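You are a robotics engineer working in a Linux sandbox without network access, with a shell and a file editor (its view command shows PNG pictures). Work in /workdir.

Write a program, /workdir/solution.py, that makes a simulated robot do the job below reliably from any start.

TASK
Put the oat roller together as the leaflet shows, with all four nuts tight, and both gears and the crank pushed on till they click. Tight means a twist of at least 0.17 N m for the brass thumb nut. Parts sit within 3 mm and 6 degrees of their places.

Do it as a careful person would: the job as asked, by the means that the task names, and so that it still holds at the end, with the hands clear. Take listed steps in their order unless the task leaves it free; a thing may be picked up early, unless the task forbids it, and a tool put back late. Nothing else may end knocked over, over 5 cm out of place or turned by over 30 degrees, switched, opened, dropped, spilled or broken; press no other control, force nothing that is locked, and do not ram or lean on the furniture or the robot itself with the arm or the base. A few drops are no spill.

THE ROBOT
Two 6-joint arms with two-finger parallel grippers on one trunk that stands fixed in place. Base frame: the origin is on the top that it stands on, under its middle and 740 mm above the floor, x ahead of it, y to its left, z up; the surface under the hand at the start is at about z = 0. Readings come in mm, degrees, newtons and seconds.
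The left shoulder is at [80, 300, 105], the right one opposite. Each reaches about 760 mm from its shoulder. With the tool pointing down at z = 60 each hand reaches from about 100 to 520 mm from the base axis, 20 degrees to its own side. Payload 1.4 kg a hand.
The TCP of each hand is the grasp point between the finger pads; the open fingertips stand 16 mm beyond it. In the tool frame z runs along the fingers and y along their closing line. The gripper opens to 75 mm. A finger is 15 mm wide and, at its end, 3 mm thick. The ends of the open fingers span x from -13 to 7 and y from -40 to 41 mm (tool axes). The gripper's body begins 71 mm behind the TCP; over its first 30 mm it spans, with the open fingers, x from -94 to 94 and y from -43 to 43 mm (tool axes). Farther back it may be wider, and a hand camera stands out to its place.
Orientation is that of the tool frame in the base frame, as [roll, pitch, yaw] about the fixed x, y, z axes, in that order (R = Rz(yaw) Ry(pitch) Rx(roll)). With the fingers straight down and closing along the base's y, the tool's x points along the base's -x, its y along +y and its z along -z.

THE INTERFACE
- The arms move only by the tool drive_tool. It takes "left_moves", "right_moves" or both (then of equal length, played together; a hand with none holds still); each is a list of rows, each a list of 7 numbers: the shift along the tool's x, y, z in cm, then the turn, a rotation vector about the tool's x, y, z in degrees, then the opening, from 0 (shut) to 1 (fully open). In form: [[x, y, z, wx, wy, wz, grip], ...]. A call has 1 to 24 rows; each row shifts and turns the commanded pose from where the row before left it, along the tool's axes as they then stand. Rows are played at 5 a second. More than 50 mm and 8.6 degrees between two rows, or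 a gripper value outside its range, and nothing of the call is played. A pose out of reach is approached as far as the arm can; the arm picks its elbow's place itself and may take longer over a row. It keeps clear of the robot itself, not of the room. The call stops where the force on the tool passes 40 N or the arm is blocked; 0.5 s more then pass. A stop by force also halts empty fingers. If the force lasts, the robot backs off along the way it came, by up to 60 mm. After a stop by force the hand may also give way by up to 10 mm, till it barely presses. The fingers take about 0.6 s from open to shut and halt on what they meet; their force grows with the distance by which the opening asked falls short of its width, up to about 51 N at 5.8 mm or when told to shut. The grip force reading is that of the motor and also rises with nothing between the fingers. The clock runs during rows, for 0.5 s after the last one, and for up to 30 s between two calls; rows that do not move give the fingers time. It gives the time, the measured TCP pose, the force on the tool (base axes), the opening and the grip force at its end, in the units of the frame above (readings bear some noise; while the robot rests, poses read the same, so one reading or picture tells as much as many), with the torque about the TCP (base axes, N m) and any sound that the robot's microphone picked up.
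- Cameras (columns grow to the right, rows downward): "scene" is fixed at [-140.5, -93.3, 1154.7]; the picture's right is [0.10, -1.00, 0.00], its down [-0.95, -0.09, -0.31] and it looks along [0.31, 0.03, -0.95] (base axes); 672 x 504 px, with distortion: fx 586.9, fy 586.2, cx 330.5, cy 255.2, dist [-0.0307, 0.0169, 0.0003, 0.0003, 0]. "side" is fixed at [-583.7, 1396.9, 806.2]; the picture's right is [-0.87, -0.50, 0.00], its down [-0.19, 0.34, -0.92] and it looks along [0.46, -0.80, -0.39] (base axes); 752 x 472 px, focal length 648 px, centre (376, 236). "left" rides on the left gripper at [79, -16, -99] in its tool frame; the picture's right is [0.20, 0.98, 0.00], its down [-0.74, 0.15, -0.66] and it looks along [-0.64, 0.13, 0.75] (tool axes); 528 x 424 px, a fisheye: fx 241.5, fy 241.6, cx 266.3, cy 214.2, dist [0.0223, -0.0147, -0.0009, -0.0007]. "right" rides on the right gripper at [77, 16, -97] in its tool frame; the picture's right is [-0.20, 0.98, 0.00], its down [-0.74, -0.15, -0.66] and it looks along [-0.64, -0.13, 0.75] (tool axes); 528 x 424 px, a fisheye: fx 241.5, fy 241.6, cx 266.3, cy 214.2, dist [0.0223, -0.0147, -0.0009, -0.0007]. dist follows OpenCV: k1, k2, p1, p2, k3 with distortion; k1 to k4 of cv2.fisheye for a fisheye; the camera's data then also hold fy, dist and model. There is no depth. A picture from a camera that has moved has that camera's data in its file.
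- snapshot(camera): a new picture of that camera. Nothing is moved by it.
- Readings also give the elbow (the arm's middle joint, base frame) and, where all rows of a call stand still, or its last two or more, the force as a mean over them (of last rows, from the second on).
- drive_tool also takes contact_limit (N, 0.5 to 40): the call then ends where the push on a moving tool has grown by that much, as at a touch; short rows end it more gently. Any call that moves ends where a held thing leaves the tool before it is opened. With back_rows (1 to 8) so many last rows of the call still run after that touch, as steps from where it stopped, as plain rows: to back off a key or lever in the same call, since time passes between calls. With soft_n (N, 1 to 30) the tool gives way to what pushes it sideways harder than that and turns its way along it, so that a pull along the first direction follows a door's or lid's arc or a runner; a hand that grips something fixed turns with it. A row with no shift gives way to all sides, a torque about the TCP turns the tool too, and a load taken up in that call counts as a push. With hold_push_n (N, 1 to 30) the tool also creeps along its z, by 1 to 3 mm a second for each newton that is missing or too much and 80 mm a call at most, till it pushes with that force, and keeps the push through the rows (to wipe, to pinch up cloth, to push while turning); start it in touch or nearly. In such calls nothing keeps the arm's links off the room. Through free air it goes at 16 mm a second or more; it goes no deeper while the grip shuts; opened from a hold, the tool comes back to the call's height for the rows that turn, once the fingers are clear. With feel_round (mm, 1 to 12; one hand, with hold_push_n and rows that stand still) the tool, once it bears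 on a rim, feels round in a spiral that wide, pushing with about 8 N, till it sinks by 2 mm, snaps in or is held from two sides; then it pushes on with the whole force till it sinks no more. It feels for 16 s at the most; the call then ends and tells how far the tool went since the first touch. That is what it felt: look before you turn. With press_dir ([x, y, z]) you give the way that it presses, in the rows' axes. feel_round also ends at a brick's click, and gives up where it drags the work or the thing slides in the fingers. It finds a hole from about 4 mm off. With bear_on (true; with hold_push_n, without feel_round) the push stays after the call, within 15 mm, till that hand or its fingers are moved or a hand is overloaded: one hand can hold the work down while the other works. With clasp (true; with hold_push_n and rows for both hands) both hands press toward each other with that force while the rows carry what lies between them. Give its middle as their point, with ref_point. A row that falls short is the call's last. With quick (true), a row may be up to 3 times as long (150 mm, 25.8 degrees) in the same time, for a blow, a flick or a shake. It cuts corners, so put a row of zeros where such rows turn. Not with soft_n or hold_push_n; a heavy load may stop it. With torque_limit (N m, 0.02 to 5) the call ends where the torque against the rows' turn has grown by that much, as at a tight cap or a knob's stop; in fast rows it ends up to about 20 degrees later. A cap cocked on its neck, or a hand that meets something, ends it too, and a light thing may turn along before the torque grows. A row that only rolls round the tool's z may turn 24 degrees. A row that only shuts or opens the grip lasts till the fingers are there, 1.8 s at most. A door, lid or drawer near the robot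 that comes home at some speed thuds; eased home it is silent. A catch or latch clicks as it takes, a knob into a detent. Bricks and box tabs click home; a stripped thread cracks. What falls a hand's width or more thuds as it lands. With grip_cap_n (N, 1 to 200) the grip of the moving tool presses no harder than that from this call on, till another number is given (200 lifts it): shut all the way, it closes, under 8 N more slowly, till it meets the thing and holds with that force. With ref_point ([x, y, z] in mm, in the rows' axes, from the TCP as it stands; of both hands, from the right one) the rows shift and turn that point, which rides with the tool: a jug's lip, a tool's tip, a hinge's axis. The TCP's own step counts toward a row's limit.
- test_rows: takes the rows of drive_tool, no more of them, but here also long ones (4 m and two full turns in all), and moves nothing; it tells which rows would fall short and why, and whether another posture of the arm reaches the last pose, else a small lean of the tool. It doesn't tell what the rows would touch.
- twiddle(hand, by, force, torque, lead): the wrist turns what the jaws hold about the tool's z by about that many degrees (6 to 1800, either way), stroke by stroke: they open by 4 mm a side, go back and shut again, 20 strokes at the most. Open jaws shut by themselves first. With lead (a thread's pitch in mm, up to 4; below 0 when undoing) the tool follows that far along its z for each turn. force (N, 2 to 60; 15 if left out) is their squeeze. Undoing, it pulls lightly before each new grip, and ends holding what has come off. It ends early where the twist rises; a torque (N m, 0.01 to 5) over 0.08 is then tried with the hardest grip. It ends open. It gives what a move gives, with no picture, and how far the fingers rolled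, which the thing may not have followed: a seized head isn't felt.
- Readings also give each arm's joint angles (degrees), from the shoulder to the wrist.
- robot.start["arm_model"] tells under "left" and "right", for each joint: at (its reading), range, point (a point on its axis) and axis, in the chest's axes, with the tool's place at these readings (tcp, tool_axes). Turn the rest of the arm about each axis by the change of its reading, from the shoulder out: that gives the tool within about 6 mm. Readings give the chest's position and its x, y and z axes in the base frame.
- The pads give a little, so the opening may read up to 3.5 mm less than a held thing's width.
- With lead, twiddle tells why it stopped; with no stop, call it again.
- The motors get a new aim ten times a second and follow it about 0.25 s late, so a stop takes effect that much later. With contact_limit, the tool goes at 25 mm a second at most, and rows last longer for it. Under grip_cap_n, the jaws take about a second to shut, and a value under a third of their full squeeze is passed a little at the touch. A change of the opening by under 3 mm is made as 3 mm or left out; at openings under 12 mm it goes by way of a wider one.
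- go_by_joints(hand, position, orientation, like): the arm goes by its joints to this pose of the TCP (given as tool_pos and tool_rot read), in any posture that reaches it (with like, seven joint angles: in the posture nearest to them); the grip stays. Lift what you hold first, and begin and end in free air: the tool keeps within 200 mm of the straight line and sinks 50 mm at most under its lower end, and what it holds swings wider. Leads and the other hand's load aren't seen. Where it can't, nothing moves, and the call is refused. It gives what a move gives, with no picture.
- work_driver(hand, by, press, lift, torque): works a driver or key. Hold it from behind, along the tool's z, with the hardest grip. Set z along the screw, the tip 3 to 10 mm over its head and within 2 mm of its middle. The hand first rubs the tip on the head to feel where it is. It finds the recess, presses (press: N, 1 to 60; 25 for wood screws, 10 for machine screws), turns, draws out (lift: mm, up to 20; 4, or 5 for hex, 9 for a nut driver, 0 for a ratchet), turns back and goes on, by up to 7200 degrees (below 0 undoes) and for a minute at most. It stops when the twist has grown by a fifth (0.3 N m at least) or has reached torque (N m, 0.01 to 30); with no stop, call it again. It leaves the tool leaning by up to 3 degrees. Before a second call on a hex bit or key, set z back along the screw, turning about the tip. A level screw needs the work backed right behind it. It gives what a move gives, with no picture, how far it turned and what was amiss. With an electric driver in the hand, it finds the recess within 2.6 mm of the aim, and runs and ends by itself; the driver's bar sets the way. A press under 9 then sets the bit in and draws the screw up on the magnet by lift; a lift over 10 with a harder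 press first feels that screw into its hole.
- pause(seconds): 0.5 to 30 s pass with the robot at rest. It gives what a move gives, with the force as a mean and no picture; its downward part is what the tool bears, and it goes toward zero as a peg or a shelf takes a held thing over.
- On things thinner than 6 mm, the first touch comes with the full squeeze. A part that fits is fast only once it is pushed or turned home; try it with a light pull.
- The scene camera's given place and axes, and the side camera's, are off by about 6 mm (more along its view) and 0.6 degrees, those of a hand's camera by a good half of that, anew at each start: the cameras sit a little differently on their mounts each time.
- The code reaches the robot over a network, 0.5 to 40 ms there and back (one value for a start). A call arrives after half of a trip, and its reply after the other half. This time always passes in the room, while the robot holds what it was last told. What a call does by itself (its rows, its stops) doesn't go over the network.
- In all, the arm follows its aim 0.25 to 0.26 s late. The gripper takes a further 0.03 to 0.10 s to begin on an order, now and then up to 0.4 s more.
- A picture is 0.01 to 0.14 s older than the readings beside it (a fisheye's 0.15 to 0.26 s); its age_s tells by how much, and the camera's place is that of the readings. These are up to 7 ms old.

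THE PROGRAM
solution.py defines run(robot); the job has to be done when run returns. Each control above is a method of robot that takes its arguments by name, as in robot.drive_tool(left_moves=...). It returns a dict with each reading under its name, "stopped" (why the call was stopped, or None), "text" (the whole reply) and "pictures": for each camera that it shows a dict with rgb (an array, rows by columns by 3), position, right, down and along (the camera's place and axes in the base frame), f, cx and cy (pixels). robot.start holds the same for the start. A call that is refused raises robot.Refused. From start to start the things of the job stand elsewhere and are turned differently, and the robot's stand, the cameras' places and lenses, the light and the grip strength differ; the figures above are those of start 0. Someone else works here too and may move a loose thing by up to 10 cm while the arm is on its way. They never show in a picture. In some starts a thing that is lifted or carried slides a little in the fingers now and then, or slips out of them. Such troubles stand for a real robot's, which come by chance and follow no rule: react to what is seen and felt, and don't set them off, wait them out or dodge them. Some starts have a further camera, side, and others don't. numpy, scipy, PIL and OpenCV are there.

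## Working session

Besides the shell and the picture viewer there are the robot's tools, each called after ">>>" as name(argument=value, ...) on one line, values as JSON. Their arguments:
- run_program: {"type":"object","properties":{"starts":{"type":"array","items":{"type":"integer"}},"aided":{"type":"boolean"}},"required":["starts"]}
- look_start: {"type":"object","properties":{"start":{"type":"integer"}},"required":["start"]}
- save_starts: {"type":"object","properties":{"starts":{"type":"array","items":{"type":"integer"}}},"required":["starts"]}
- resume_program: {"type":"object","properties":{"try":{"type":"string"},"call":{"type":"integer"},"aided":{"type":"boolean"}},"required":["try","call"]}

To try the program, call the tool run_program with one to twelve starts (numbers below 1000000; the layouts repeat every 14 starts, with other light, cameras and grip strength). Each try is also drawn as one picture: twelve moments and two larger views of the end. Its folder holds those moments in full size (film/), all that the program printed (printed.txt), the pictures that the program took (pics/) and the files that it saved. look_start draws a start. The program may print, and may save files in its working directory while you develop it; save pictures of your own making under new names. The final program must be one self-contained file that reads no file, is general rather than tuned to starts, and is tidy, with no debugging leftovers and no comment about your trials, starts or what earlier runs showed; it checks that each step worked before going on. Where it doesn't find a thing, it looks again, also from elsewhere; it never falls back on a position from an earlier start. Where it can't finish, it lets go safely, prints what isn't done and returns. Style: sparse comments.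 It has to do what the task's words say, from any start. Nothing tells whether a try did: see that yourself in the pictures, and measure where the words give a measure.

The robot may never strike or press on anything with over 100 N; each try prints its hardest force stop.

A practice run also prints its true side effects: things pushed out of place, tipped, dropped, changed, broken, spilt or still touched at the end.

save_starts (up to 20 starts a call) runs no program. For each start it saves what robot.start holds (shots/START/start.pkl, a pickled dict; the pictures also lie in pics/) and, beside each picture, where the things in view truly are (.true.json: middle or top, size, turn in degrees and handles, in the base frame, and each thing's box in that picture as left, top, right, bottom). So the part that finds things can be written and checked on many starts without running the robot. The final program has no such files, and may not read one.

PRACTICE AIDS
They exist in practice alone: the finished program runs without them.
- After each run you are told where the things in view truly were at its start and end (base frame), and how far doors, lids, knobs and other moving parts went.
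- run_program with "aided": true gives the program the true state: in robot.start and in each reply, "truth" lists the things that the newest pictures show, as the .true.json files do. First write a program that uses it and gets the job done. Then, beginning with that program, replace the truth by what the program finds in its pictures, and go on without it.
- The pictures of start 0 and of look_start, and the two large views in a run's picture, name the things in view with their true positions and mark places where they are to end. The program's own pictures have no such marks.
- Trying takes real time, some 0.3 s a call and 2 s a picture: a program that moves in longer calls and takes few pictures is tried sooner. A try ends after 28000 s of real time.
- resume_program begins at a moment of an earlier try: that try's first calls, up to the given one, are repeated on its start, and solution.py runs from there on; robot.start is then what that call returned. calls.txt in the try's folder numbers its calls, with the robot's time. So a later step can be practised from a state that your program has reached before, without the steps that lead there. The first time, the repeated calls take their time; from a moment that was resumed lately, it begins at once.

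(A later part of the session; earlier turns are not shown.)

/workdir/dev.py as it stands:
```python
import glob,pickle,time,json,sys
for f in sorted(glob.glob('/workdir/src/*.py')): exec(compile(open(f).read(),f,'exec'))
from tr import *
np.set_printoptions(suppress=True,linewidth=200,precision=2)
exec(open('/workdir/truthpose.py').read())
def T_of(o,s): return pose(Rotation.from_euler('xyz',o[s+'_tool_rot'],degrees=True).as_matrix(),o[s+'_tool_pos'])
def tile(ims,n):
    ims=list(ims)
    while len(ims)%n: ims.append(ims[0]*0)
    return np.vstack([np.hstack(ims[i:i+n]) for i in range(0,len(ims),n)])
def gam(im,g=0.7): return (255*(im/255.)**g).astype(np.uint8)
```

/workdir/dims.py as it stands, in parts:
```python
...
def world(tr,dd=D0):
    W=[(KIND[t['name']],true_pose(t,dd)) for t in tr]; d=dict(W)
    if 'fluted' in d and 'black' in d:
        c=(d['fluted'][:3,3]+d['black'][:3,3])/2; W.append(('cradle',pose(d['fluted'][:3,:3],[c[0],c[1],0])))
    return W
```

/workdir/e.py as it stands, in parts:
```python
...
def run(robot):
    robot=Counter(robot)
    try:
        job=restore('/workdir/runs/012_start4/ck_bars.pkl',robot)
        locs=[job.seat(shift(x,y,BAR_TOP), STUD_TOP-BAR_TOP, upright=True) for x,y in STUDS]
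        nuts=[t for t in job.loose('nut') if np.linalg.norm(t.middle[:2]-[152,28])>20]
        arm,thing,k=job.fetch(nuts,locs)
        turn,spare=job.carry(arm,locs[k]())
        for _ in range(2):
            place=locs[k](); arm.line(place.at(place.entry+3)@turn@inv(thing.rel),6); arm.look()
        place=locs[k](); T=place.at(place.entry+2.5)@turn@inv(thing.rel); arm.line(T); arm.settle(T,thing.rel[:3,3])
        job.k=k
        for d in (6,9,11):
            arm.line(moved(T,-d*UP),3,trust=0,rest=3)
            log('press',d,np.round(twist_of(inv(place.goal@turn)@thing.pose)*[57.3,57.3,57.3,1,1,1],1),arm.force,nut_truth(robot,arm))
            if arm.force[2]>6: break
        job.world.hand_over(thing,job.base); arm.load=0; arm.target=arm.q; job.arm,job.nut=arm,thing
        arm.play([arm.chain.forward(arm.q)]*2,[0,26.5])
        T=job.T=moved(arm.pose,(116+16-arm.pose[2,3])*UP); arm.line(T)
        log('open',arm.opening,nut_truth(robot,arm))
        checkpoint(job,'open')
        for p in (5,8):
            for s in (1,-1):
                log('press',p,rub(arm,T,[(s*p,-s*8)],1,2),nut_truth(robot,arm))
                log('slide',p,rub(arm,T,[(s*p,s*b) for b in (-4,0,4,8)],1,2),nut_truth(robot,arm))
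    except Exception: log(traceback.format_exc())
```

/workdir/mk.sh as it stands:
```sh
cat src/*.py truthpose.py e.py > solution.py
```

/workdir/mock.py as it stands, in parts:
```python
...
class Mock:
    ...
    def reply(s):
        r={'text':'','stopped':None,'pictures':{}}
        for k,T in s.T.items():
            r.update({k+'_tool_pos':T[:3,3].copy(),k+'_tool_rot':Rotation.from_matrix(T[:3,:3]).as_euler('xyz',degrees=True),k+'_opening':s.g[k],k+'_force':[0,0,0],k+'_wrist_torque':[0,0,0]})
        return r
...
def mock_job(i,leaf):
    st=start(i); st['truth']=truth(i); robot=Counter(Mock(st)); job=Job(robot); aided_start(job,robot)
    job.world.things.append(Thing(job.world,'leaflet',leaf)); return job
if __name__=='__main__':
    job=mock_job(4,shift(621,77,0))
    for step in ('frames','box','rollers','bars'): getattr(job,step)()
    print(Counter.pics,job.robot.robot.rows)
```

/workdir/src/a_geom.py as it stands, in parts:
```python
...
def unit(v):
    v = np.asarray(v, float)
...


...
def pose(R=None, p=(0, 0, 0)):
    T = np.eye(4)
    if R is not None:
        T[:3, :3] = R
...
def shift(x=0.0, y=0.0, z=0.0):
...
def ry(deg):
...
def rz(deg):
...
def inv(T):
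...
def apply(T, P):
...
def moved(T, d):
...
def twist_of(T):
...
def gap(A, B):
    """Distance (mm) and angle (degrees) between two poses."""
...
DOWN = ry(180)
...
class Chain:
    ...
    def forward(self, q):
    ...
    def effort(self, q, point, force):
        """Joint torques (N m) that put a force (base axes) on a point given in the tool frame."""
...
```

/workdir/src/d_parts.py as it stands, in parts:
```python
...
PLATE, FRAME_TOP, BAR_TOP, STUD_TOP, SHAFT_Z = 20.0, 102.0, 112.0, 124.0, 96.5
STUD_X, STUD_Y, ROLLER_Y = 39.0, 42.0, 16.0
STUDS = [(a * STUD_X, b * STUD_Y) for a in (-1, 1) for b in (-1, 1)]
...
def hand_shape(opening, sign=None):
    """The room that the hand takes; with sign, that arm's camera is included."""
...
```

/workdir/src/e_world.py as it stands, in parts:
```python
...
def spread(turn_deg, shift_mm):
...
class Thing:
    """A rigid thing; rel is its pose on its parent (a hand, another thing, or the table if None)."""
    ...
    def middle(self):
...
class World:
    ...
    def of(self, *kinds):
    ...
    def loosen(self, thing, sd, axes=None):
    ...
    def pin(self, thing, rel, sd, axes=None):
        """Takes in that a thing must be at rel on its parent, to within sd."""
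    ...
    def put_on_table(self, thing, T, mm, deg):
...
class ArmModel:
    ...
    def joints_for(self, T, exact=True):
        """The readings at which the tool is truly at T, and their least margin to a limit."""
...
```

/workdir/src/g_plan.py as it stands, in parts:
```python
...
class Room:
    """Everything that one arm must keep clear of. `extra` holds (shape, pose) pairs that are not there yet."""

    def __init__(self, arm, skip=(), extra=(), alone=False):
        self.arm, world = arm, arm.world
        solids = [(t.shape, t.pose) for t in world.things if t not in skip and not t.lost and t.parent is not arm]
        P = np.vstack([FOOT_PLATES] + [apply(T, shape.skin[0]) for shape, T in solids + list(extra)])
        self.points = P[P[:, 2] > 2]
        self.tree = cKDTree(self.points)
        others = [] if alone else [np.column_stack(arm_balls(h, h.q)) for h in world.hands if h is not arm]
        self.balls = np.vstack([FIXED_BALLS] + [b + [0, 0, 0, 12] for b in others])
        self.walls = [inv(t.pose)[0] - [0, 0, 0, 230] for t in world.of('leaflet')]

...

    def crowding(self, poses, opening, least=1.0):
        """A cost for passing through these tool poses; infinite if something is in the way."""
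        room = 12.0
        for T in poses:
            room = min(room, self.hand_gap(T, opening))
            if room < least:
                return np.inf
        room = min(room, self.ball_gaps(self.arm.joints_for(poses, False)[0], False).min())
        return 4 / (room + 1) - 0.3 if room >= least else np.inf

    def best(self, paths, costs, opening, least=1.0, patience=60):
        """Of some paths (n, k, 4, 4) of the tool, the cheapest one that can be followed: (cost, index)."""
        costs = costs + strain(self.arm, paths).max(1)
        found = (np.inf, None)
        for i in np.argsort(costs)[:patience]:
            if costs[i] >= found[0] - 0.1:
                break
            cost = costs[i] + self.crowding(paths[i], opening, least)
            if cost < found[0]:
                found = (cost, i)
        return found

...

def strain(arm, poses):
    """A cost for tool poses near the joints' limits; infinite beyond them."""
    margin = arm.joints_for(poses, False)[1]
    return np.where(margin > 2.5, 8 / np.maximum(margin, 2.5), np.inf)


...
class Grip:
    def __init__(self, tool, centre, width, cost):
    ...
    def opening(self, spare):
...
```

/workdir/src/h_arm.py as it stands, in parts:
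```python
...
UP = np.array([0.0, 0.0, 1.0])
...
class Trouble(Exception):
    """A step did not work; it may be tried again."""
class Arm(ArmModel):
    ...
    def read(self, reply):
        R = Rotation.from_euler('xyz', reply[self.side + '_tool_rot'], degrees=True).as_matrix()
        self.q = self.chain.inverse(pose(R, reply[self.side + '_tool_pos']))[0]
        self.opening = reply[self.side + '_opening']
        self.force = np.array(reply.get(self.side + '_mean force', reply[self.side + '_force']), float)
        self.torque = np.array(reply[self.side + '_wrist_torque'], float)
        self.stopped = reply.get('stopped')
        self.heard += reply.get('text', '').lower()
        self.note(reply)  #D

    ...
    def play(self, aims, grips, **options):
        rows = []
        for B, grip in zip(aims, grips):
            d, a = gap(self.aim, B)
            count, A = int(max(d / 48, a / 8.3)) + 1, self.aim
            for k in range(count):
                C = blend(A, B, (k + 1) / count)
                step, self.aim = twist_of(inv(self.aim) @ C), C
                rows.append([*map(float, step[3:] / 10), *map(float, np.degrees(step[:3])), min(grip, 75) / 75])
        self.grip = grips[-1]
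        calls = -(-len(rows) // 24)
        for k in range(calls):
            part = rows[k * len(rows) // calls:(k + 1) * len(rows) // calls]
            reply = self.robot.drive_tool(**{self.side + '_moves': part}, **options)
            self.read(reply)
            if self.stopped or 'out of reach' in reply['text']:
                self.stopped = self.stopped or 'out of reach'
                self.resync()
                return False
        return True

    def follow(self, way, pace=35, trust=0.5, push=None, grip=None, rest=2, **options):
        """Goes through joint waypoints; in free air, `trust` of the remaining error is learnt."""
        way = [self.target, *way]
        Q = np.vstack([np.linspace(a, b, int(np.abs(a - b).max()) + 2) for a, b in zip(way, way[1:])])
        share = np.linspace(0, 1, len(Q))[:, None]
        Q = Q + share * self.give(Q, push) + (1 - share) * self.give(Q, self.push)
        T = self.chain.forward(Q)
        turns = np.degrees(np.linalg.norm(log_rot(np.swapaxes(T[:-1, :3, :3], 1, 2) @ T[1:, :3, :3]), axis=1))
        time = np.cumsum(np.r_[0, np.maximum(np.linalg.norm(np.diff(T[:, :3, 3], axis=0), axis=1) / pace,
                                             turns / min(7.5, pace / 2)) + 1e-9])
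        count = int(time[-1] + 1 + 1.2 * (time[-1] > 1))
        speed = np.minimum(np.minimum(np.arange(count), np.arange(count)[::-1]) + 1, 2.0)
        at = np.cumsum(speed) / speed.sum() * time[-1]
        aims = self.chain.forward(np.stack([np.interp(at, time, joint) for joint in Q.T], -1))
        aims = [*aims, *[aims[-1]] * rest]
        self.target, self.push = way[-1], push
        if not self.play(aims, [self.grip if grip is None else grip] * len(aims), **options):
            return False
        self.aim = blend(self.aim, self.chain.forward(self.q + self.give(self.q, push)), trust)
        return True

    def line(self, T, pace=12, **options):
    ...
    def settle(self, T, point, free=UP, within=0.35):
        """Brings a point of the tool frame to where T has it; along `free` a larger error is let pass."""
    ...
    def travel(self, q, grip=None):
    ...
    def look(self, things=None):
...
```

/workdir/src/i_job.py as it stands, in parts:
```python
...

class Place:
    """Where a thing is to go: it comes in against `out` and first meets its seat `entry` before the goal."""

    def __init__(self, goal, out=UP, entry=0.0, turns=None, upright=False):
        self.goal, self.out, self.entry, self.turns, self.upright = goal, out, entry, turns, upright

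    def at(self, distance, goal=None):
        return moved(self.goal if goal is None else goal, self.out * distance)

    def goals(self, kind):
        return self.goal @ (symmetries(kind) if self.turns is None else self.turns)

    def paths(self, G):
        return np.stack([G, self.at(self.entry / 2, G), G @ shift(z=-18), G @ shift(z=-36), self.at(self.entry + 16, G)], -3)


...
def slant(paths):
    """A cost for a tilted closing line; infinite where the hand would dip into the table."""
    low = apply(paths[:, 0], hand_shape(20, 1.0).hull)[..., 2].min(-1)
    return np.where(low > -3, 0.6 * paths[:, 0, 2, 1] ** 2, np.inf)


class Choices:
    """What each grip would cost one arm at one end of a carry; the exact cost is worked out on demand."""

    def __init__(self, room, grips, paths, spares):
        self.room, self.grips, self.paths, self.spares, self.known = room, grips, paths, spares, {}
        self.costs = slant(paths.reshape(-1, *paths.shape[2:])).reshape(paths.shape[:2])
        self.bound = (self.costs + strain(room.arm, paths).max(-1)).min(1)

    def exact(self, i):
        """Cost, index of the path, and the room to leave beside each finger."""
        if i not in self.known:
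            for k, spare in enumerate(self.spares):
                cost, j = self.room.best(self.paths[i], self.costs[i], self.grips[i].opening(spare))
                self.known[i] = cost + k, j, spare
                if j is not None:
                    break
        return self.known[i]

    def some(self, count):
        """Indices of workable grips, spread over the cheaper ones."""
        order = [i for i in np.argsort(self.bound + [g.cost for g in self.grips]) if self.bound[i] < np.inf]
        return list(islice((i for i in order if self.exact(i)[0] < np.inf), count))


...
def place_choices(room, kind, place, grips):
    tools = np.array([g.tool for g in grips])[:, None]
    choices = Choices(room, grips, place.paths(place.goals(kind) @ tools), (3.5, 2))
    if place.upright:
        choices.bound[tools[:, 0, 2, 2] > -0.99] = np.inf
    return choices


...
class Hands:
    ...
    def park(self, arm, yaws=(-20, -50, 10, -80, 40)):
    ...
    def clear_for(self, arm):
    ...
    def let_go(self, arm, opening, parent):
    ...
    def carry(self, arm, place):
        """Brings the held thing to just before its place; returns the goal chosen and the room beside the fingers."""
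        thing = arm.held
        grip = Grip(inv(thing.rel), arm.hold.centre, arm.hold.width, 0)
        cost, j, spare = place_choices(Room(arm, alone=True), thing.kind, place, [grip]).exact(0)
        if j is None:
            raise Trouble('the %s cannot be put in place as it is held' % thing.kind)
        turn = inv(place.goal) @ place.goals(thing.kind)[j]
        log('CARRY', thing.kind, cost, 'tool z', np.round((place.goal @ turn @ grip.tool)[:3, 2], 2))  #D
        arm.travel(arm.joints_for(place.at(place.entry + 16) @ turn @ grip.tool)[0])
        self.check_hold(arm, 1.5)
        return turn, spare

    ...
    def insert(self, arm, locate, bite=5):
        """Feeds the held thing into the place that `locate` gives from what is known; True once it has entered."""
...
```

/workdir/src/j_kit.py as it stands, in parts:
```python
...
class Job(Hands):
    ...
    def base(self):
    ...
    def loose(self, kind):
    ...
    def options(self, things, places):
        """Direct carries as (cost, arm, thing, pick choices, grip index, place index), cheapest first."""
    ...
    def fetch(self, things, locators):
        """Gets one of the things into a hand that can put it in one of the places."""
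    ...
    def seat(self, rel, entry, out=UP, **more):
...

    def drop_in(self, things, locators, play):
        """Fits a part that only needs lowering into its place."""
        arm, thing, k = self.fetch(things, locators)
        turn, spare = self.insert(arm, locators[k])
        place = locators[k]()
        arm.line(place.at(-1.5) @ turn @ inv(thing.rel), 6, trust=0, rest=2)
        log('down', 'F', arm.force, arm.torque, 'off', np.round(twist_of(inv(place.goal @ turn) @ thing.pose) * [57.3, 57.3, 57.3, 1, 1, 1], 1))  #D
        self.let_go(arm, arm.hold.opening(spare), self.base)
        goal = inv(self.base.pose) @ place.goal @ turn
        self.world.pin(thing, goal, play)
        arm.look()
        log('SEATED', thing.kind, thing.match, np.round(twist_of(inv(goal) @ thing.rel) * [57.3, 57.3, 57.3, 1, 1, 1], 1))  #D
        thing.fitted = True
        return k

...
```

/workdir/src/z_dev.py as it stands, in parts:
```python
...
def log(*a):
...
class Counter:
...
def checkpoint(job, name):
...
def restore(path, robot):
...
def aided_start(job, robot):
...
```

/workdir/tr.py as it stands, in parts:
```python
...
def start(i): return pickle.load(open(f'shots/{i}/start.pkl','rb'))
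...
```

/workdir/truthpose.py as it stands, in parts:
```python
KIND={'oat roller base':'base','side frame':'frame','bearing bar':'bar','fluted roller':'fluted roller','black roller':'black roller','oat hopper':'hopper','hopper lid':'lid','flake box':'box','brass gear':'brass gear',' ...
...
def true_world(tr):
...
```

```bash
cd /workdir
python3 - <<'E'
p='src/g_plan.py'; s=open(p).read()
s=s.replace("""    def __init__(self, arm, skip=(), extra=(), alone=False):
        self.arm, world = arm, arm.world""","""    def __init__(self, arm, skip=(), extra=(), alone=False, slack=0.0):
        self.arm, self.slack, world = arm, slack, arm.world""")
s=s.replace("""    def crowding(self, poses, opening, least=1.0):
        \"\"\"A cost for passing through these tool poses; infinite if something is in the way.\"\"\"
        room = 12.0""","""    def crowding(self, poses, opening):
        \"\"\"A cost for passing through these tool poses; infinite if something is in the way.\"\"\"
        room, least = 12.0, 1 - self.slack""")
s=s.replace("return 4 / (room + 1) - 0.3 if room >= least else np.inf","return 4 / (max(room, 1) + 1) - 0.3 + max(1 - room, 0) if room >= least else np.inf")
s=s.replace("def best(self, paths, costs, opening, least=1.0, patience=60):","def best(self, paths, costs, opening, patience=60):")
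s=s.replace("costs = costs + strain(self.arm, paths).max(1)","costs = costs + strain(self.arm, paths, self.slack).max(1)")
s=s.replace("self.crowding(paths[i], opening, least)","self.crowding(paths[i], opening)")
s=s.replace("def strain(arm, poses):","def strain(arm, poses, slack=0.0):")
s=s.replace("return np.where(margin > 2.5, 8 / np.maximum(margin, 2.5), np.inf)","return np.where(margin > 3 - slack, 8 / np.maximum(margin, 2.5), np.inf)")
open(p,'w').write(s)
p='src/i_job.py'; s=open(p).read()
s=s.replace("strain(room.arm, paths).max(-1)","strain(room.arm, paths, room.slack).max(-1)")
s=s.replace("place_choices(Room(arm, alone=True), thing.kind, place, [grip]).exact(0)","place_choices(Room(arm, alone=True, slack=2.5), thing.kind, place, [grip]).exact(0)")
s=s.replace("return np.where(low > -3,","return np.where(low > -4,")
open(p,'w').write(s)
s=open('e.py').read()
s=s.replace("""        job=restore('/workdir/runs/012_start4/ck_bars.pkl',robot)
""","""        job=Job(robot); aided_start(job,robot)
        job.world.things.append(Thing(job.world,'leaflet',shift(621,77,0)@rz(-1)))
        for a in job.arms:
            a.look(); a.look()
""").replace(", upright=True","")
open('e.py','w').write(s)
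E
sh mk.sh
```

```text
(no output)
```

>>> run_program(starts=[4], aided=true)

```text
start 4: the program ran to its end; ended at 50 s after 48 calls; force stops 0; side effects: oat nut2 is still touched; picture: runs/015_start4/film.png
truly, at the start (base frame, mm): oat roller base middle [277.0, -183.0, 62.0], turned 179.0 degrees; side frame middle [112.0, -100.0, 41.0], turned 9.0 degrees; bearing bar middle [287.0, 168.0, 11.0], turned -1.0 degrees; side frame middle [475.0, 261.0, 41.0], turned 5.0 degrees; bearing bar middle [337.0, 17.0, 11.0], turned -103.0 degrees; fluted roller middle [233.0, -394.0, 26.0], turned -180.0 degrees; black roller middle [293.0, -386.0, 26.0], turned -180.0 degrees; oat hopper middle [517.0, -214.0, 38.0], turned 57.0 degrees; hopper lid middle [502.0, -442.0, 17.0], turned 65.0 degrees; flake box middle [463.0, -86.0, 20.0], turned -94.0 degrees; brass gear middle [249.0, -666.0, 6.0], turned -7.0 degrees; white gear middle [368.0, -297.0, 6.0], turned 129.0 degrees; roller crank middle [170.0, -580.0, 11.0], turned -16.0 degrees; brass thumb nut middle [201.0, 253.0, 8.0], turned -12.0 degrees; brass thumb nut middle [540.0, 17.0, 8.0], turned 107.0 degrees; brass thumb nut middle [312.0, 274.0, 8.0], turned -173.0 degrees
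truly, at the end (base frame, mm): oat roller base middle [277.0, -183.0, 62.0], turned 179.0 degrees; side frame middle [112.0, -100.0, 41.0], turned 9.0 degrees; bearing bar middle [287.0, 168.0, 11.0], turned -1.0 degrees; side frame middle [475.0, 261.0, 41.0], turned 5.0 degrees; bearing bar middle [337.0, 17.0, 11.0], turned -103.0 degrees; fluted roller middle [233.0, -394.0, 26.0], turned -180.0 degrees; black roller middle [293.0, -386.0, 26.0], turned -180.0 degrees; oat hopper middle [517.0, -214.0, 38.0], turned 57.0 degrees; hopper lid middle [502.0, -442.0, 17.0], turned 65.0 degrees; flake box middle [463.0, -86.0, 20.0], turned -94.0 degrees; brass gear middle [249.0, -666.0, 6.0], turned -7.0 degrees; white gear middle [368.0, -297.0, 6.0], turned 129.0 degrees; roller crank middle [170.0, -580.0, 11.0], turned -16.0 degrees; brass thumb nut middle [201.0, 253.0, 8.0], turned -12.0 degrees; brass thumb nut middle [540.0, 17.0, 8.0], turned 107.0 degrees; brass thumb nut middle [239.0, -140.0, 125.0], turned -179.0 degrees
```

```bash
cd /workdir; d=$(ls -d runs/* | tail -1); echo $d; grep -v "  look" $d/log.txt | cut -c1-330
```

```text
runs/015_start4
0 0 things 18
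4 10 PICK nut left [312. 275.   0.] tool z [ 0.3  -0.4  -0.87] x [-0.52  0.69 -0.5 ] centre [ 0.  0. 11.] cost 0.5975206611570247 (np.float64(0.5932937839194278), np.int64(14), 6)
12 28 settle [ 0.57 -0.   -0.5 ]
13 30 closed 21.8 for 23.5 rel [-0.2  0.   0.1 -0.1  0.4  0.6]
15 34 in hand [ 0.1 -0.2 -0.1  0.   0.   0.3] 0.762657533412047 F [ 0.43 -0.05 -1.31] [-0.02 -0.04  0.06]
15 34 CARRY nut 0.29313447400867443 tool z [ 0.24 -0.44 -0.86]
17 45 in hand [-0.1  0.3  0.3  0.  -0.   0.3] 0.742919462785689 F [ 0.46 -1.57  0.25] [0.02 0.01 0.01]
23 60 settle [-0.02  0.3   0.02]
25 65 press 6 [ 0.  -0.2  0.1  0.2 -0.4  8.3] [ 0.78 -1.8   0.75] [(127.0, -177.0)]
27 69 press 9 [ 0.  -0.2  0.1  0.1 -0.5  6.7] [ 0.78 -3.18  3.53] [(125.0, -176.0)]
29 73 press 11 [ 0.2 -0.1  0.1  0.2 -0.4  6.2] [ 0.81 -2.85  5.34] [(125.0, -176.0)]
32 77 open 26.5 [(125.0, -176.0)]
32 77 CHECKPOINT open call 32
34 79 press 5 (array([ 2.2, -5.7,  0.4]), array([-1.1,  4.1, -1.4])) [(125.0, -174.0)]
36 84 slide 5 (array([1.8, 3.7, 2.4]), array([-1.1, -4.4,  1.1])) [(125.0, -175.0)]
38 86 press 5 (array([-5.2,  6.6,  2. ]), array([ 0.7,  1.9, -0.1])) [(125.0, -175.0)]
40 90 slide 5 (array([-3.6, -5.3,  0.8]), array([ 1. ,  3.7, -1.1])) [(125.0, -175.0)]
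42 92 press 8 (array([ 2.6, -7. ,  0.9]), array([-2.8, -2.3,  0.4])) [(125.0, -175.0)]
44 96 slide 8 (array([2.2, 2.4, 2.6]), array([-1.5, -4.7,  1. ])) [(125.0, -179.0)]
46 99 press 8 (array([-5.8,  6.2,  2. ]), array([ 1.6,  2.5, -0.9])) [(125.0, -179.0)]
48 102 slide 8 (array([-5.5, -4.8,  0.3]), array([ 0.9,  4.2, -1.6])) [(125.0, -179.0)]
```

```bash
cd /workdir
python3 - <<'E'
p='src/h_arm.py'; s=open(p).read()
s=s.replace("""        rows = []
        for B, grip in zip(aims, grips):
            d, a = gap(self.aim, B)
            count, A = int(max(d / 48, a / 8.3)) + 1, self.aim""","""        rows, stride = [], 3 if options.get('quick') else 1
        for B, grip in zip(aims, grips):
            d, a = gap(self.aim, B)
            count, A = int(max(d / 48, a / 8.3) / stride) + 1, self.aim""")
s=s.replace("self.opening = reply[self.side + '_opening']","self.opening, self.squeeze = reply[self.side + '_opening'], reply[self.side + '_finger_force']")
open(p,'w').write(s)
E
cat > e.py <<'E'
def nut_truth(robot,arm):
    r=robot.snapshot(camera=arm.side)
    return [(t['centre'][2],t['yaw']) for t in r['truth'] if 'nut' in t['name'] and t['centre'][2]>50]
def arcs(room,axis,step=10):
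    found=[]
    for lean in (-45,-35,-25,-15,0,15):
        G=axis@rz(-np.arange(0,360,float(step)))@DOWN@ry(lean)@shift(z=-10)
        Q,margin=room.arm.joints_for(G,False)
        ok=margin>5
        for i in np.flatnonzero(ok): ok[i]=room.crowding(G[i:i+1],34)<1
        for i in np.flatnonzero(ok):
            run=[i]
            while len(run)<20 and ok[(run[-1]+1)%len(G)] and np.abs(Q[(run[-1]+1)%len(G)]-Q[run[-1]]).max()<2.2*step: run.append((run[-1]+1)%len(G))
            found.append((len(run),lean,G[run]))
    log('arcs',{l:max([n for n,k,_ in found if k==l]+[0]) for l in (-45,-35,-25,-15,0,15)})
    return max(found,key=lambda f:f[0]-abs(f[1])/100)
def run(robot):
    robot=Counter(robot)
    try:
        job=restore('/workdir/runs/015_start4/ck_open.pkl',robot); arm,nut=job.arm,job.nut
        axis=job.base.pose@shift(*STUDS[job.k],124.5)
        for a in job.arms: n,lean,G=arcs(Room(a,(nut,),alone=True),axis)
        n,lean,G=arcs(Room(arm,(nut,),alone=True),axis); log(n,lean)
        arm.line(arm.pose@shift(z=-30),grip=34)
        arm.travel(arm.joints_for(G[-1]@shift(z=-30))[0]); arm.look(); arm.line(G[-1]); arm.settle(G[-1],(0,0,10))
        log(nut_truth(robot,arm))
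        Q=arm.joints_for(G)[0]; off=inv(arm.chain.forward(Q[-1]))@arm.aim
        for stride,shut in ((2,21),(2,22),(2,22.5),(1,22.5),(2,23)):
            A=list(arm.chain.forward(Q[::-1][::stride][::-1])@off)
            aims=[A[-1]]+A[-2::-1]+[A[0],A[0]]+A[1:]
            gs=[34]*(len(A)+1)+[shut]*len(A)
            t0=Counter.last.get('clock')
            arm.play(aims,gs,quick=True)
            log('stroke',stride,shut,(len(A)-1)*stride*10,'clock',Counter.last['clock'],'open',arm.opening,arm.squeeze,'F',arm.force,'T',arm.torque,'off',np.round(twist_of(inv(G[-1])@arm.pose)*[57.3,57.3,57.3,1,1,1],1),nut_truth(robot,arm))
    except Exception: log(traceback.format_exc())
E
sh mk.sh
```

```text
(no output)
```

>>> resume_program(try="015_start4", call=32, aided=true)

```text
start 4: the program ran to its end; ended at 72 s after 16 calls; force stops 0; side effects: oat nut2 is still touched; picture: runs/016_start4/film.png
truly, at the start (base frame, mm): oat roller base middle [277.0, -183.0, 62.0], turned 179.0 degrees; side frame middle [112.0, -100.0, 41.0], turned 9.0 degrees; bearing bar middle [287.0, 168.0, 11.0], turned -1.0 degrees; side frame middle [475.0, 261.0, 41.0], turned 5.0 degrees; bearing bar middle [337.0, 17.0, 11.0], turned -103.0 degrees; fluted roller middle [233.0, -394.0, 26.0], turned -180.0 degrees; black roller middle [293.0, -386.0, 26.0], turned -180.0 degrees; oat hopper middle [517.0, -214.0, 38.0], turned 57.0 degrees; hopper lid middle [502.0, -442.0, 17.0], turned 65.0 degrees; flake box middle [463.0, -86.0, 20.0], turned -94.0 degrees; brass gear middle [249.0, -666.0, 6.0], turned -7.0 degrees; white gear middle [368.0, -297.0, 6.0], turned 129.0 degrees; roller crank middle [170.0, -580.0, 11.0], turned -16.0 degrees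; brass thumb nut middle [201.0, 253.0, 8.0], turned -12.0 degrees; brass thumb nut middle [540.0, 17.0, 8.0], turned 107.0 degrees; brass thumb nut middle [312.0, 274.0, 8.0], turned -173.0 degrees
truly, at the end (base frame, mm): oat roller base middle [277.0, -183.0, 62.0], turned 179.0 degrees; side frame middle [112.0, -100.0, 41.0], turned 9.0 degrees; bearing bar middle [287.0, 168.0, 11.0], turned -1.0 degrees; side frame middle [475.0, 261.0, 41.0], turned 5.0 degrees; bearing bar middle [337.0, 17.0, 11.0], turned -103.0 degrees; fluted roller middle [233.0, -394.0, 26.0], turned -180.0 degrees; black roller middle [293.0, -386.0, 26.0], turned -180.0 degrees; oat hopper middle [517.0, -214.0, 38.0], turned 57.0 degrees; hopper lid middle [502.0, -442.0, 17.0], turned 65.0 degrees; flake box middle [463.0, -86.0, 20.0], turned -94.0 degrees; brass gear middle [249.0, -666.0, 6.0], turned -7.0 degrees; white gear middle [368.0, -297.0, 6.0], turned 129.0 degrees; roller crank middle [170.0, -580.0, 11.0], turned -16.0 degrees; brass thumb nut middle [201.0, 253.0, 8.0], turned -12.0 degrees; brass thumb nut middle [540.0, 17.0, 8.0], turned 107.0 degrees; brass thumb nut middle [239.0, -140.0, 124.0], turned 43.0 degrees
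```

```bash
cd /workdir; d=$(ls -d runs/* | tail -1); echo $d; grep -v "  look" $d/log.txt | cut -c1-330
```

```text
runs/016_start4
32 54 arcs {-45: 14, -35: 14, -25: 12, -15: 0, 0: 0, 15: 1}
32 55 arcs {-45: 16, -35: 17, -25: 19, -15: 20, 0: 20, 15: 7}
32 55 arcs {-45: 14, -35: 14, -25: 12, -15: 0, 0: 0, 15: 1}
32 55 14 -35
36 66 settle [ 0.03 -0.2  -0.44]
37 66 [(125.0, -176.0)]
39 73 stroke 2 21 120 clock 51.8 open 22.4 14.9 F [-3.9  4.  -3.2] T [0.03 0.02 0.05] off [-0.1 -0.2  0.1 -1.8 -0.8 -0.6] [(125.0, 65.0)]
40 78    ! ['stopped in row 11 (left hand): the held thing left the tool; the commanded pose is now the measured one']
41 79 stroke 2 22 120 clock 55.4 open 21.8 51.7 F [ 0.4 -0.4 -0.1] T [ 0.   -0.01 -0.01] off [-51.5  -0.1 -73.4  -5.1  -5.4   1.5] [(125.0, 32.0)]
43 86 stroke 2 22.5 120 clock 59.9 open 23.4 6.9 F [-5.4  4.6 -3.2] T [-0.08 -0.05  0.07] off [-0.1 -0.2 -0.1 -0.7 -1.2  0.6] [(125.0, -87.0)]
46 97 stroke 1 22.5 130 clock 67.1 open 23.4 4.9 F [-4.8  4.3 -1.9] T [ 0.01 -0.01  0.02] off [-0.1 -0.4 -0.2 -0.6 -0.8  0.9] [(124.0, 145.0)]
47 103    ! ['stopped in row 15 (left hand): the held thing left the tool; the commanded pose is now the measured one']
48 104 stroke 2 23 120 clock 71.5 open 22.6 50.8 F [ 0.4 -0.1 -0.2] T [-0.13  0.   -0.01] off [-0.   0.3 -0.4  2.  -0.9  0.6] [(124.0, 43.0)]
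```

```bash
cd /workdir
python3 - <<'E'
p='src/i_job.py'; s=open(p).read()
s=s.replace("""    def __init__(self, goal, out=UP, entry=0.0, turns=None, upright=False):
        self.goal, self.out, self.entry, self.turns, self.upright = goal, out, entry, turns, upright
""","""    def __init__(self, goal, out=UP, entry=0.0, turns=None, push=0.0):
        self.goal, self.out, self.entry, self.turns, self.push = goal, out, entry, turns, push
""")
s=s.replace("""    def __init__(self, room, grips, paths, spares):
        self.room, self.grips, self.paths, self.spares, self.known = room, grips, paths, spares, {}
        self.costs = slant(paths.reshape(-1, *paths.shape[2:])).reshape(paths.shape[:2])
""","""    def __init__(self, room, grips, paths, spares, force=None):
        self.room, self.grips, self.paths, self.spares, self.known = room, grips, paths, spares, {}
        self.costs = slant(paths.reshape(-1, *paths.shape[2:])).reshape(paths.shape[:2])
        if force is not None:
            self.costs += wrench(room, paths[:, :, 0], force)
""")
s=s.replace("""    choices = Choices(room, grips, place.paths(place.goals(kind) @ tools), (3.5, 2))
    if place.upright:
        choices.bound[tools[:, 0, 2, 2] > -0.99] = np.inf
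    return choices
""","""    return Choices(room, grips, place.paths(place.goals(kind) @ tools), (3.5, 2), -place.push * place.out if place.push else None)
""")
s=s.replace("""class Choices:""",'''def wrench(room, poses, force):
    """A cost for what a push with the fingertips asks of the soft wrist."""
    arm = room.arm
    torque = np.abs(arm.chain.effort(arm.joints_for(poses, False)[0], TIP, force)[..., 3:]).max(-1)
    return np.where(torque < 3 + room.slack / 5, torque ** 2 / 2, np.inf)


class Choices:''')
s=s.replace("""class Place:""","""TIP = np.array([0.0, 0.0, 15.5])


class Place:""")
s+='''
    def off(self, thing, place, turn):  #D
        return np.round(twist_of(inv(place.goal @ turn) @ thing.pose) * [57.3, 57.3, 57.3, 1, 1, 1], 1)  #D

    def poke_choice(self, spot, out, force, opening=0):
        """The arm and tool pose best suited to press on a spot with the fingertips."""
        side = unit(np.cross(out, (0.1, 1, 0.1)))
        frame = pose(np.array([np.cross(side, -out), side, -out]).T, spot)
        round_about = rz(np.arange(0, 360, 30.0))
        G = (frame @ round_about[:, None, None] @ ry(np.array([0, 12, 24, 36, 48.0]))[:, None] @ round_about).reshape(-1, 4, 4) @ shift(*-TIP)
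        tips = hand_shape(opening).hull
        G = moved(G, -((apply(G, tips[tips[:, 2] > 15]) - spot) @ out).min(1)[:, None] * out)
        paths = np.stack([moved(G, d * out) for d in (3, 14, 30)], 1)
        found = []
        for arm in self.arms:
            room = Room(arm, alone=True)
            cost, i = room.best(paths, wrench(room, G, -force * out) + 3 * (1 + G[:, :3, 2] @ out), opening)
            if i is not None:
                found.append((cost, arm, G[i]))
        if not found:
            raise Trouble('a spot to be pressed is out of reach')
        return min(found, key=lambda f: f[0])[1:]

    def poke(self, thing, spot, out, force, opening=0):
        """Brings the fingertips just before a spot on a thing (in its frame); returns the arm and its pose on the thing."""
        arm, G = self.poke_choice(apply(thing.pose, spot), out, force, opening)
        tool = inv(thing.pose) @ G
        log('POKE', thing.kind, arm.side, np.round(G[:3, 2], 2))  #D
        self.clear_for(arm)
        arm.travel(arm.joints_for(moved(G, 30 * out))[0], opening)
        arm.look()
        arm.line(moved(thing.pose @ tool, 3 * out))
        return arm, tool
'''
open(p,'w').write(s)

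p='src/h_arm.py'; s=open(p).read()
s=s.replace("self.heard += reply.get('text', '').lower()","self.heard += reply.get('text', '').lower()")
open(p,'w').write(s)

p='src/j_kit.py'; s=open(p).read()
i=s.index("    def drop_in")
s=s[:i]+'''    def drop_in(self, things, locators, play, bias=0.0):
        """Fits a part that only needs lowering into its place."""
        arm, thing, k = self.fetch(things, locators)
        turn, spare = self.insert(arm, locators[k])
        place = locators[k]()
        aside = bias * unit((place.goal[:3, 3] - self.base.middle) * [1, 1, 0])
        T = moved(place.at(-1.5), aside) @ turn @ inv(thing.rel)
        arm.line(T, 6, trust=0)
        log('down', 'F', arm.force, arm.torque, 'off', self.off(thing, place, turn))  #D
        for size in (1.5, 3):
            if thing.pose[2, 3] - place.goal[2, 3] < 1.3:
                break
            ring = [moved(T, size * rz(a)[:3, 0] - size * UP) for a in range(0, 720, 90)]
            arm.follow(arm.joints_for(np.array(ring + [T]))[0], 3, trust=0)
            log('wiggled', 'F', arm.force, arm.torque, 'off', self.off(thing, place, turn))  #D
        self.let_go(arm, arm.hold.opening(spare), self.base)
        self.confirm(arm, thing, inv(self.base.pose) @ place.goal @ turn, play)
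        return k

    def confirm(self, arm, thing, goal, play):
        self.world.pin(thing, goal, play)
        arm.look()
        log('SEATED', thing.kind, thing.match, np.round(twist_of(inv(goal) @ thing.rel) * [57.3, 57.3, 57.3, 1, 1, 1], 1))  #D
        thing.fitted = True

    def each(self, kind, locators, play, bias=0.0):
        locators = list(locators)
        while locators:
            locators.pop(self.drop_in(self.loose(kind), locators, play, bias))

    def frames(self):
        self.each('frame', [self.seat(rz(a) @ shift(STUD_X, 0, PLATE), STUD_TOP - PLATE) for a in (0, 180)], spread((0.1, 0.1, 0.8), (0.6, 0.6, 0.1)))

    def box(self):
        self.each('box', [self.seat(shift(0, 0, PLATE), FRAME_TOP - PLATE)], spread((0.1, 0.1, 1), (1, 1, 0.1)))

    def rollers(self):
        for kind, y in (('fluted roller', -ROLLER_Y), ('black roller', ROLLER_Y)):
            self.each(kind, [self.seat(shift(0, y, SHAFT_Z), 21)], spread((50, 0.2, 0.5), (0.7, 0.5, 0.2)))

    def bars(self):
        self.each('bar', [self.seat(shift(a * STUD_X, 0, FRAME_TOP), STUD_TOP - FRAME_TOP) for a in (-1, 1)], spread((0.2, 0.2, 0.7), (0.5, 0.5, 0.1)), 1.2)

    def hopper(self):
        self.each('hopper', [self.seat(shift(0, 0, BAR_TOP), 11)], spread((0.2, 0.2, 1), (0.8, 0.8, 0.2)))

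    def lid(self):
        hopper = self.world.of('hopper')[0]
        self.each('lid', [lambda: Place(hopper.pose @ shift(z=70), UP, 6)], spread((0.2, 0.2, 1.5), (1.2, 1.2, 0.2)))

    def sweep(self, arm, nut):
        """The longest clear arc of tool poses round a nut, in the tightening direction."""
        room, found = Room(arm, (nut,), alone=True), [(-9, None)]
        axis = shift(*nut.pose[:2, 3], BAR_TOP + 12.5)
        for lean in (-45, -35, -25, -15, 0):
            G = axis @ rz(-np.arange(0, 360, 10.0)) @ DOWN @ ry(lean) @ shift(z=-10)
            Q, margin = arm.joints_for(G, False)
            clear = [m > 5 and room.crowding(T[None], 34) < 1 for T, m in zip(G, margin)]
            for i in np.flatnonzero(clear):
                arc = [i]
                for k in np.arange(i + 1, i + 19) % 36:
                    if not clear[k] or np.abs(Q[k] - Q[arc[-1]]).max() > 22:
                        break
                    arc.append(k)
                arc = arc[:len(arc) - 1 + len(arc) % 2]
                found.append((len(arc) + min(margin[arc].min(), 20) / 20 + lean / 100, G[arc]))
        return max(found, key=lambda f: f[0])

    def stroke(self, arm, arc, shut):
        aims = list(arm.chain.forward(arm.joints_for(arc[::2])[0]))
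        back = aims[::-1] + aims[:1]
        return arm.play(back + aims, [34] * len(back) + [shut] * len(aims), quick=True)

    def set_nut(self, locators):
        arm, nut, k = self.fetch(self.loose('nut'), locators)
        turn, spare = self.insert(arm, locators[k], 4.5)
        place = locators[k]()
        arm.line(place.at(3.5) @ turn @ inv(nut.rel), 2, trust=0)
        log('down', 'F', arm.force, arm.torque, 'off', self.off(nut, place, turn))  #D
        self.let_go(arm, arm.hold.opening(spare), self.base)
        self.confirm(arm, nut, inv(self.base.pose) @ place.at(5.7) @ turn, spread((0.5, 0.5, 50), (0.2, 0.2, 0.6)))
        return arm, nut, k

    def shaft(self, kind, y, x, end, **more):
        roller = self.world.of('fluted roller' if y < 0 else 'black roller')[0]

        def locate():
            on_base = inv(self.base.pose) @ roller.pose
            along = unit(on_base[:3, 0] * [1, 1, 0])
            T = self.base.pose @ shift(*on_base[:3, 3]) @ rz(np.degrees(np.arctan2(along[1], along[0]))) @ shift(x)
            return Place(T if kind == 'crank' else T @ ry(90), T[:3, 0], end - x, **more)
        return locate

    def gear(self, kind, y, end):
        locate = self.shaft(kind, y, 48, end, push=25)
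        arm, thing, _ = self.fetch(self.loose(kind), [locate])
        turn, spare = self.insert(arm, locate)
        place, arm.heard = locate(), ''
        T = place.goal @ turn @ inv(thing.rel)
        arm.line(T, 3, trust=0)
        log('on', 'F', arm.force, arm.torque, 'off', self.off(thing, place, turn))  #D
        for force in (6, 12, 18, 24, 30):
            arm.line(T, 3, trust=0, push=(thing.rel[:3, 3], -force * place.out), rest=3)
            log('push', force, 'F', arm.force, arm.torque, 'off', self.off(thing, place, turn), 'click' in arm.heard)  #D
            if 'click' in arm.heard:
                break
        arm.line(T, 3, trust=0)
        self.let_go(arm, arm.hold.opening(spare), self.base)
        self.confirm(arm, thing, inv(self.base.pose) @ place.goal @ turn, spread((0.5, 0.5, 50), (0.5, 0.5, 3)))

    def gears(self):
        self.gear('white gear', ROLLER_Y, 60)
        self.gear('brass gear', -ROLLER_Y, 74)

    def crank(self):
        locate = self.shaft('crank', -ROLLER_Y, 61, 74)
        arm, thing, _ = self.fetch(self.loose('crank'), [locate])
        turn, spare = self.insert(arm, locate)
        place, arm.heard = locate(), ''
        arm.line(place.at(-2) @ turn @ inv(thing.rel), 3, trust=0)
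        log('on', 'F', arm.force, arm.torque, 'off', self.off(thing, place, turn))  #D
        self.let_go(arm, arm.hold.opening(spare), self.base)
        self.confirm(arm, thing, inv(self.base.pose) @ place.goal @ turn, spread((5, 1, 1), (4, 0.5, 0.5)))
        arm, tool = self.poke(thing, (17, 0, 0), place.out, 25)
        T = locate().goal @ tool
        for force in (6, 12, 18, 24, 30):
            arm.line(T, 3, trust=0, push=(TIP, -force * place.out), rest=3)
            log('push', force, 'F', arm.force, arm.torque, 'off', apply(inv(locate().goal), apply(arm.pose, TIP)), 'click' in arm.heard)  #D
            if 'click' in arm.heard:
                break
        arm.line(moved(T, 30 * place.out))
        self.world.loosen(thing, spread((5, 0, 0), (3, 0, 0)))
        self.confirm(arm, thing, inv(self.base.pose) @ place.goal @ turn, spread((5, 1, 1), (4, 0.5, 0.5)))
'''
open(p,'w').write(s)
p='src/h_arm.py'; s=open(p).read()
s=s.replace("""        count = int(time[-1] + 1 + 1.2 * (time[-1] > 1))""","""        count = int(time[-1] + 1 + 1.2 * (time[-1] > 1))""")
s=s.replace("""        Q = np.vstack([np.linspace(a, b, int(np.abs(a - b).max()) + 2) for a, b in zip(way, way[1:])])""","""        Q = np.vstack([np.linspace(a, b, int(np.abs(a - b).max()) + 2) for a, b in zip(way, way[1:])])""")
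open(p,'w').write(s)
p='src/z_dev.py'; s=open(p).read()
s+='''

def truth_fix(job, kind):
    r = job.robot.snapshot(camera='scene')
    for k, T in true_world(r['truth']):
        if k == kind and T[2, 3] < 30:
            t = min(job.loose(k), key=lambda t: gap(t.pose, T)[0])
            if 10 < gap(t.pose, T)[0] < 130: log('TRUTH FIX', k, T[:3, 3]); job.world.put_on_table(t, T, 2, 2)


def show_truth(job, *names):
    r = job.robot.snapshot(camera='scene'); B = inv([T for k, T in true_world(r['truth']) if k == 'base'][0])
    log('TRUTH base', inv(B)[:2, 3], [(KIND[t['name']], tuple(np.round(apply(B, t['centre']), 1).tolist()), t['yaw']) for t in r['truth'] if KIND.get(t['name']) in names])


def dev_step(job, step):
    for _ in range(3):
        try:
            getattr(job, step)(); break
        except Trouble as e:
            log('TROUBLE', e)
            if 'not where' not in str(e): raise
            for a in job.arms: job.park(a)
            truth_fix(job, str(e)[4:].split(' is')[0])
    checkpoint(job, step)
'''
open(p,'w').write(s)
E
cat > e.py <<'E'
def nut_test(job):
    loc=[job.seat(rz(a) @ shift(STUD_X, 0, PLATE), STUD_TOP - PLATE) for a in (0,180)]
    k=job.drop_in(job.loose('frame'),loc,spread((0.1, 0.1, 0.8), (0.6, 0.6, 0.1))); x=STUD_X*(1-2*k)
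    job.drop_in(job.loose('bar'),[job.seat(shift(x,0,FRAME_TOP),STUD_TOP-FRAME_TOP)],spread((0.2, 0.2, 0.7), (0.5, 0.5, 0.1)),1.2)
    for t in job.loose('nut'):
        if np.linalg.norm(t.middle[:2]-[152,28])<20: t.fitted=True
    arm,nut,k=job.set_nut([job.seat(shift(x,y,BAR_TOP),STUD_TOP-BAR_TOP) for y in (-STUD_Y,STUD_Y)])
    score,arc=job.sweep(arm,nut); log('arc',len(arc),arc[0][:3,2])
    arm.travel(arm.joints_for(arc[-1]@shift(z=-30))[0],34); arm.look(); arc=moved(arc,np.r_[nut.pose[:2,3]-apply(arc[0],(0,0,10))[:2],0]); arm.line(arc[-1]); arm.settle(arc[-1],(0,0,10))
    def state():
        r=job.robot.snapshot(camera=arm.side)
        return 'open',arm.opening,arm.squeeze,'F',arm.force,'T',arm.torque,'off',np.round(twist_of(inv(arc[-1])@arm.pose)*[57.3,57.3,57.3,1,1,1],1),[(t['centre'][2],t['yaw']) for t in r['truth'] if 'nut' in t['name'] and t['centre'][2]>50]
    n=0
    for i in range(30):
        job.stroke(arm,arc,20.5); log('stroke',i,Counter.last['clock'],*state())
        n+=arm.torque[2]>0.18
        if n==2: break
    checkpoint(job,'tight')
    for shut in (22,21,20,19,18,16,14,0):
        job.stroke(arm,arc[-5:],shut); log('stroke shut',shut,*state())
def run(robot):
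    robot=Counter(robot)
    try:
        job=Job(robot); aided_start(job,robot)
        job.world.things.append(Thing(job.world,'leaflet',shift(621,77,0)@rz(-1)))
        for a in job.arms:
            a.look(); a.look()
        if np.linalg.norm(np.array(robot.start['pictures']['scene']['position'])-pickle.load(open('/workdir/shots/4/start.pkl','rb'))['pictures']['scene']['position'])<5: return nut_test(job)
        for step in ('frames','box','rollers','bars','gears','crank','hopper','lid'):
            dev_step(job,step)
    except Exception: log(traceback.format_exc())
E
cat > m1.py <<'E'
exec(open('mock.py').read().split("if __name__")[0])
job=mock_job(4,shift(621,77,0))
for step in ('frames','box','rollers','bars','gears','crank','hopper','lid'): getattr(job,step)()
print(Counter.pics,job.robot.robot.rows)
E
python3 m1.py 2>&1 | cut -c1-220 | grep -v -E "^[0-9 .]*(push|on F)" | tail -50
```

```text
0 0.2 things 18
0 1.6 PICK frame left [ 104. -102.    0.] tool z [ 0.11 -0.72 -0.68] x [-0.11  0.67 -0.73] centre [ 0.  0. 71.] cost 0.7302479338842974 (np.float64(0.7772497162162677), np.int64(0), 6)
Traceback (most recent call last):
  File "/workdir/m1.py", line 3, in <module>
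    for step in ('frames','box','rollers','bars','gears','crank','hopper','lid'): getattr(job,step)()
                                                                                  ~~~~~~~~~~~~~~~~~^^
  File "/workdir/src/j_kit.py", line 123, in frames
    self.each('frame', [self.seat(rz(a) @ shift(STUD_X, 0, PLATE), STUD_TOP - PLATE) for a in (0, 180)], spread((0.1, 0.1, 0.8), (0.6, 0.6, 0.1)))
    ~~~~~~~~~^^^^^^^^^^^^^^^^^^^^^^^^^^^^^^^^^^^^^^^^^^^^^^^^^^^^^^^^^^^^^^^^^^^^^^^^^^^^^^^^^^^^^^^^^^^^^^^^^^^^^^^^^^^^^^^^^^^^^^^^^^^^^^^^^^^^^
  File "/workdir/src/j_kit.py", line 120, in each
    locators.pop(self.drop_in(self.loose(kind), locators, play, bias))
                 ~~~~~~~~~~~~^^^^^^^^^^^^^^^^^^^^^^^^^^^^^^^^^^^^^^^^
  File "/workdir/src/j_kit.py", line 94, in drop_in
    arm, thing, k = self.fetch(things, locators)
                    ~~~~~~~~~~^^^^^^^^^^^^^^^^^^
  File "/workdir/src/j_kit.py", line 84, in fetch
    self.pick(arm, thing, first, i)
    ~~~~~~~~~^^^^^^^^^^^^^^^^^^^^^^
  File "<string>", line 27, in pick
  File "/workdir/src/i_job.py", line 119, in pick
    self.clear_for(arm)
    ~~~~~~~~~~~~~~^^^^^
  File "/workdir/src/i_job.py", line 106, in clear_for
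    self.park(other)
    ~~~~~~~~~^^^^^^^
  File "/workdir/src/i_job.py", line 101, in park
    return arm.travel(q) if np.abs(arm.target - q).max() >= 1 else None
           ~~~~~~~~~~^^^
  File "/workdir/src/h_arm.py", line 112, in travel
    if not self.follow(way[1:], 32 if self.held else 42, grip=grip):
           ~~~~~~~~~~~^^^^^^^^^^^^^^^^^^^^^^^^^^^^^^^^^^^^^^^^^^^^^
  File "/workdir/src/h_arm.py", line 85, in follow
    if not self.play(aims, [self.grip if grip is None else grip] * len(aims), **options):
           ~~~~~~~~~^^^^^^^^^^^^^^^^^^^^^^^^^^^^^^^^^^^^^^^^^^^^^^^^^^^^^^^^^^^^^^^^^^^^
  File "/workdir/src/h_arm.py", line 62, in play
    self.read(reply)
    ~~~~~~~~~^^^^^^^
  File "/workdir/src/h_arm.py", line 26, in read
    self.opening, self.squeeze = reply[self.side + '_opening'], reply[self.side + '_finger_force']
                                                                ~~~~~^^^^^^^^^^^^^^^^^^^^^^^^^^^^^
KeyError: 'right_finger_force'
```

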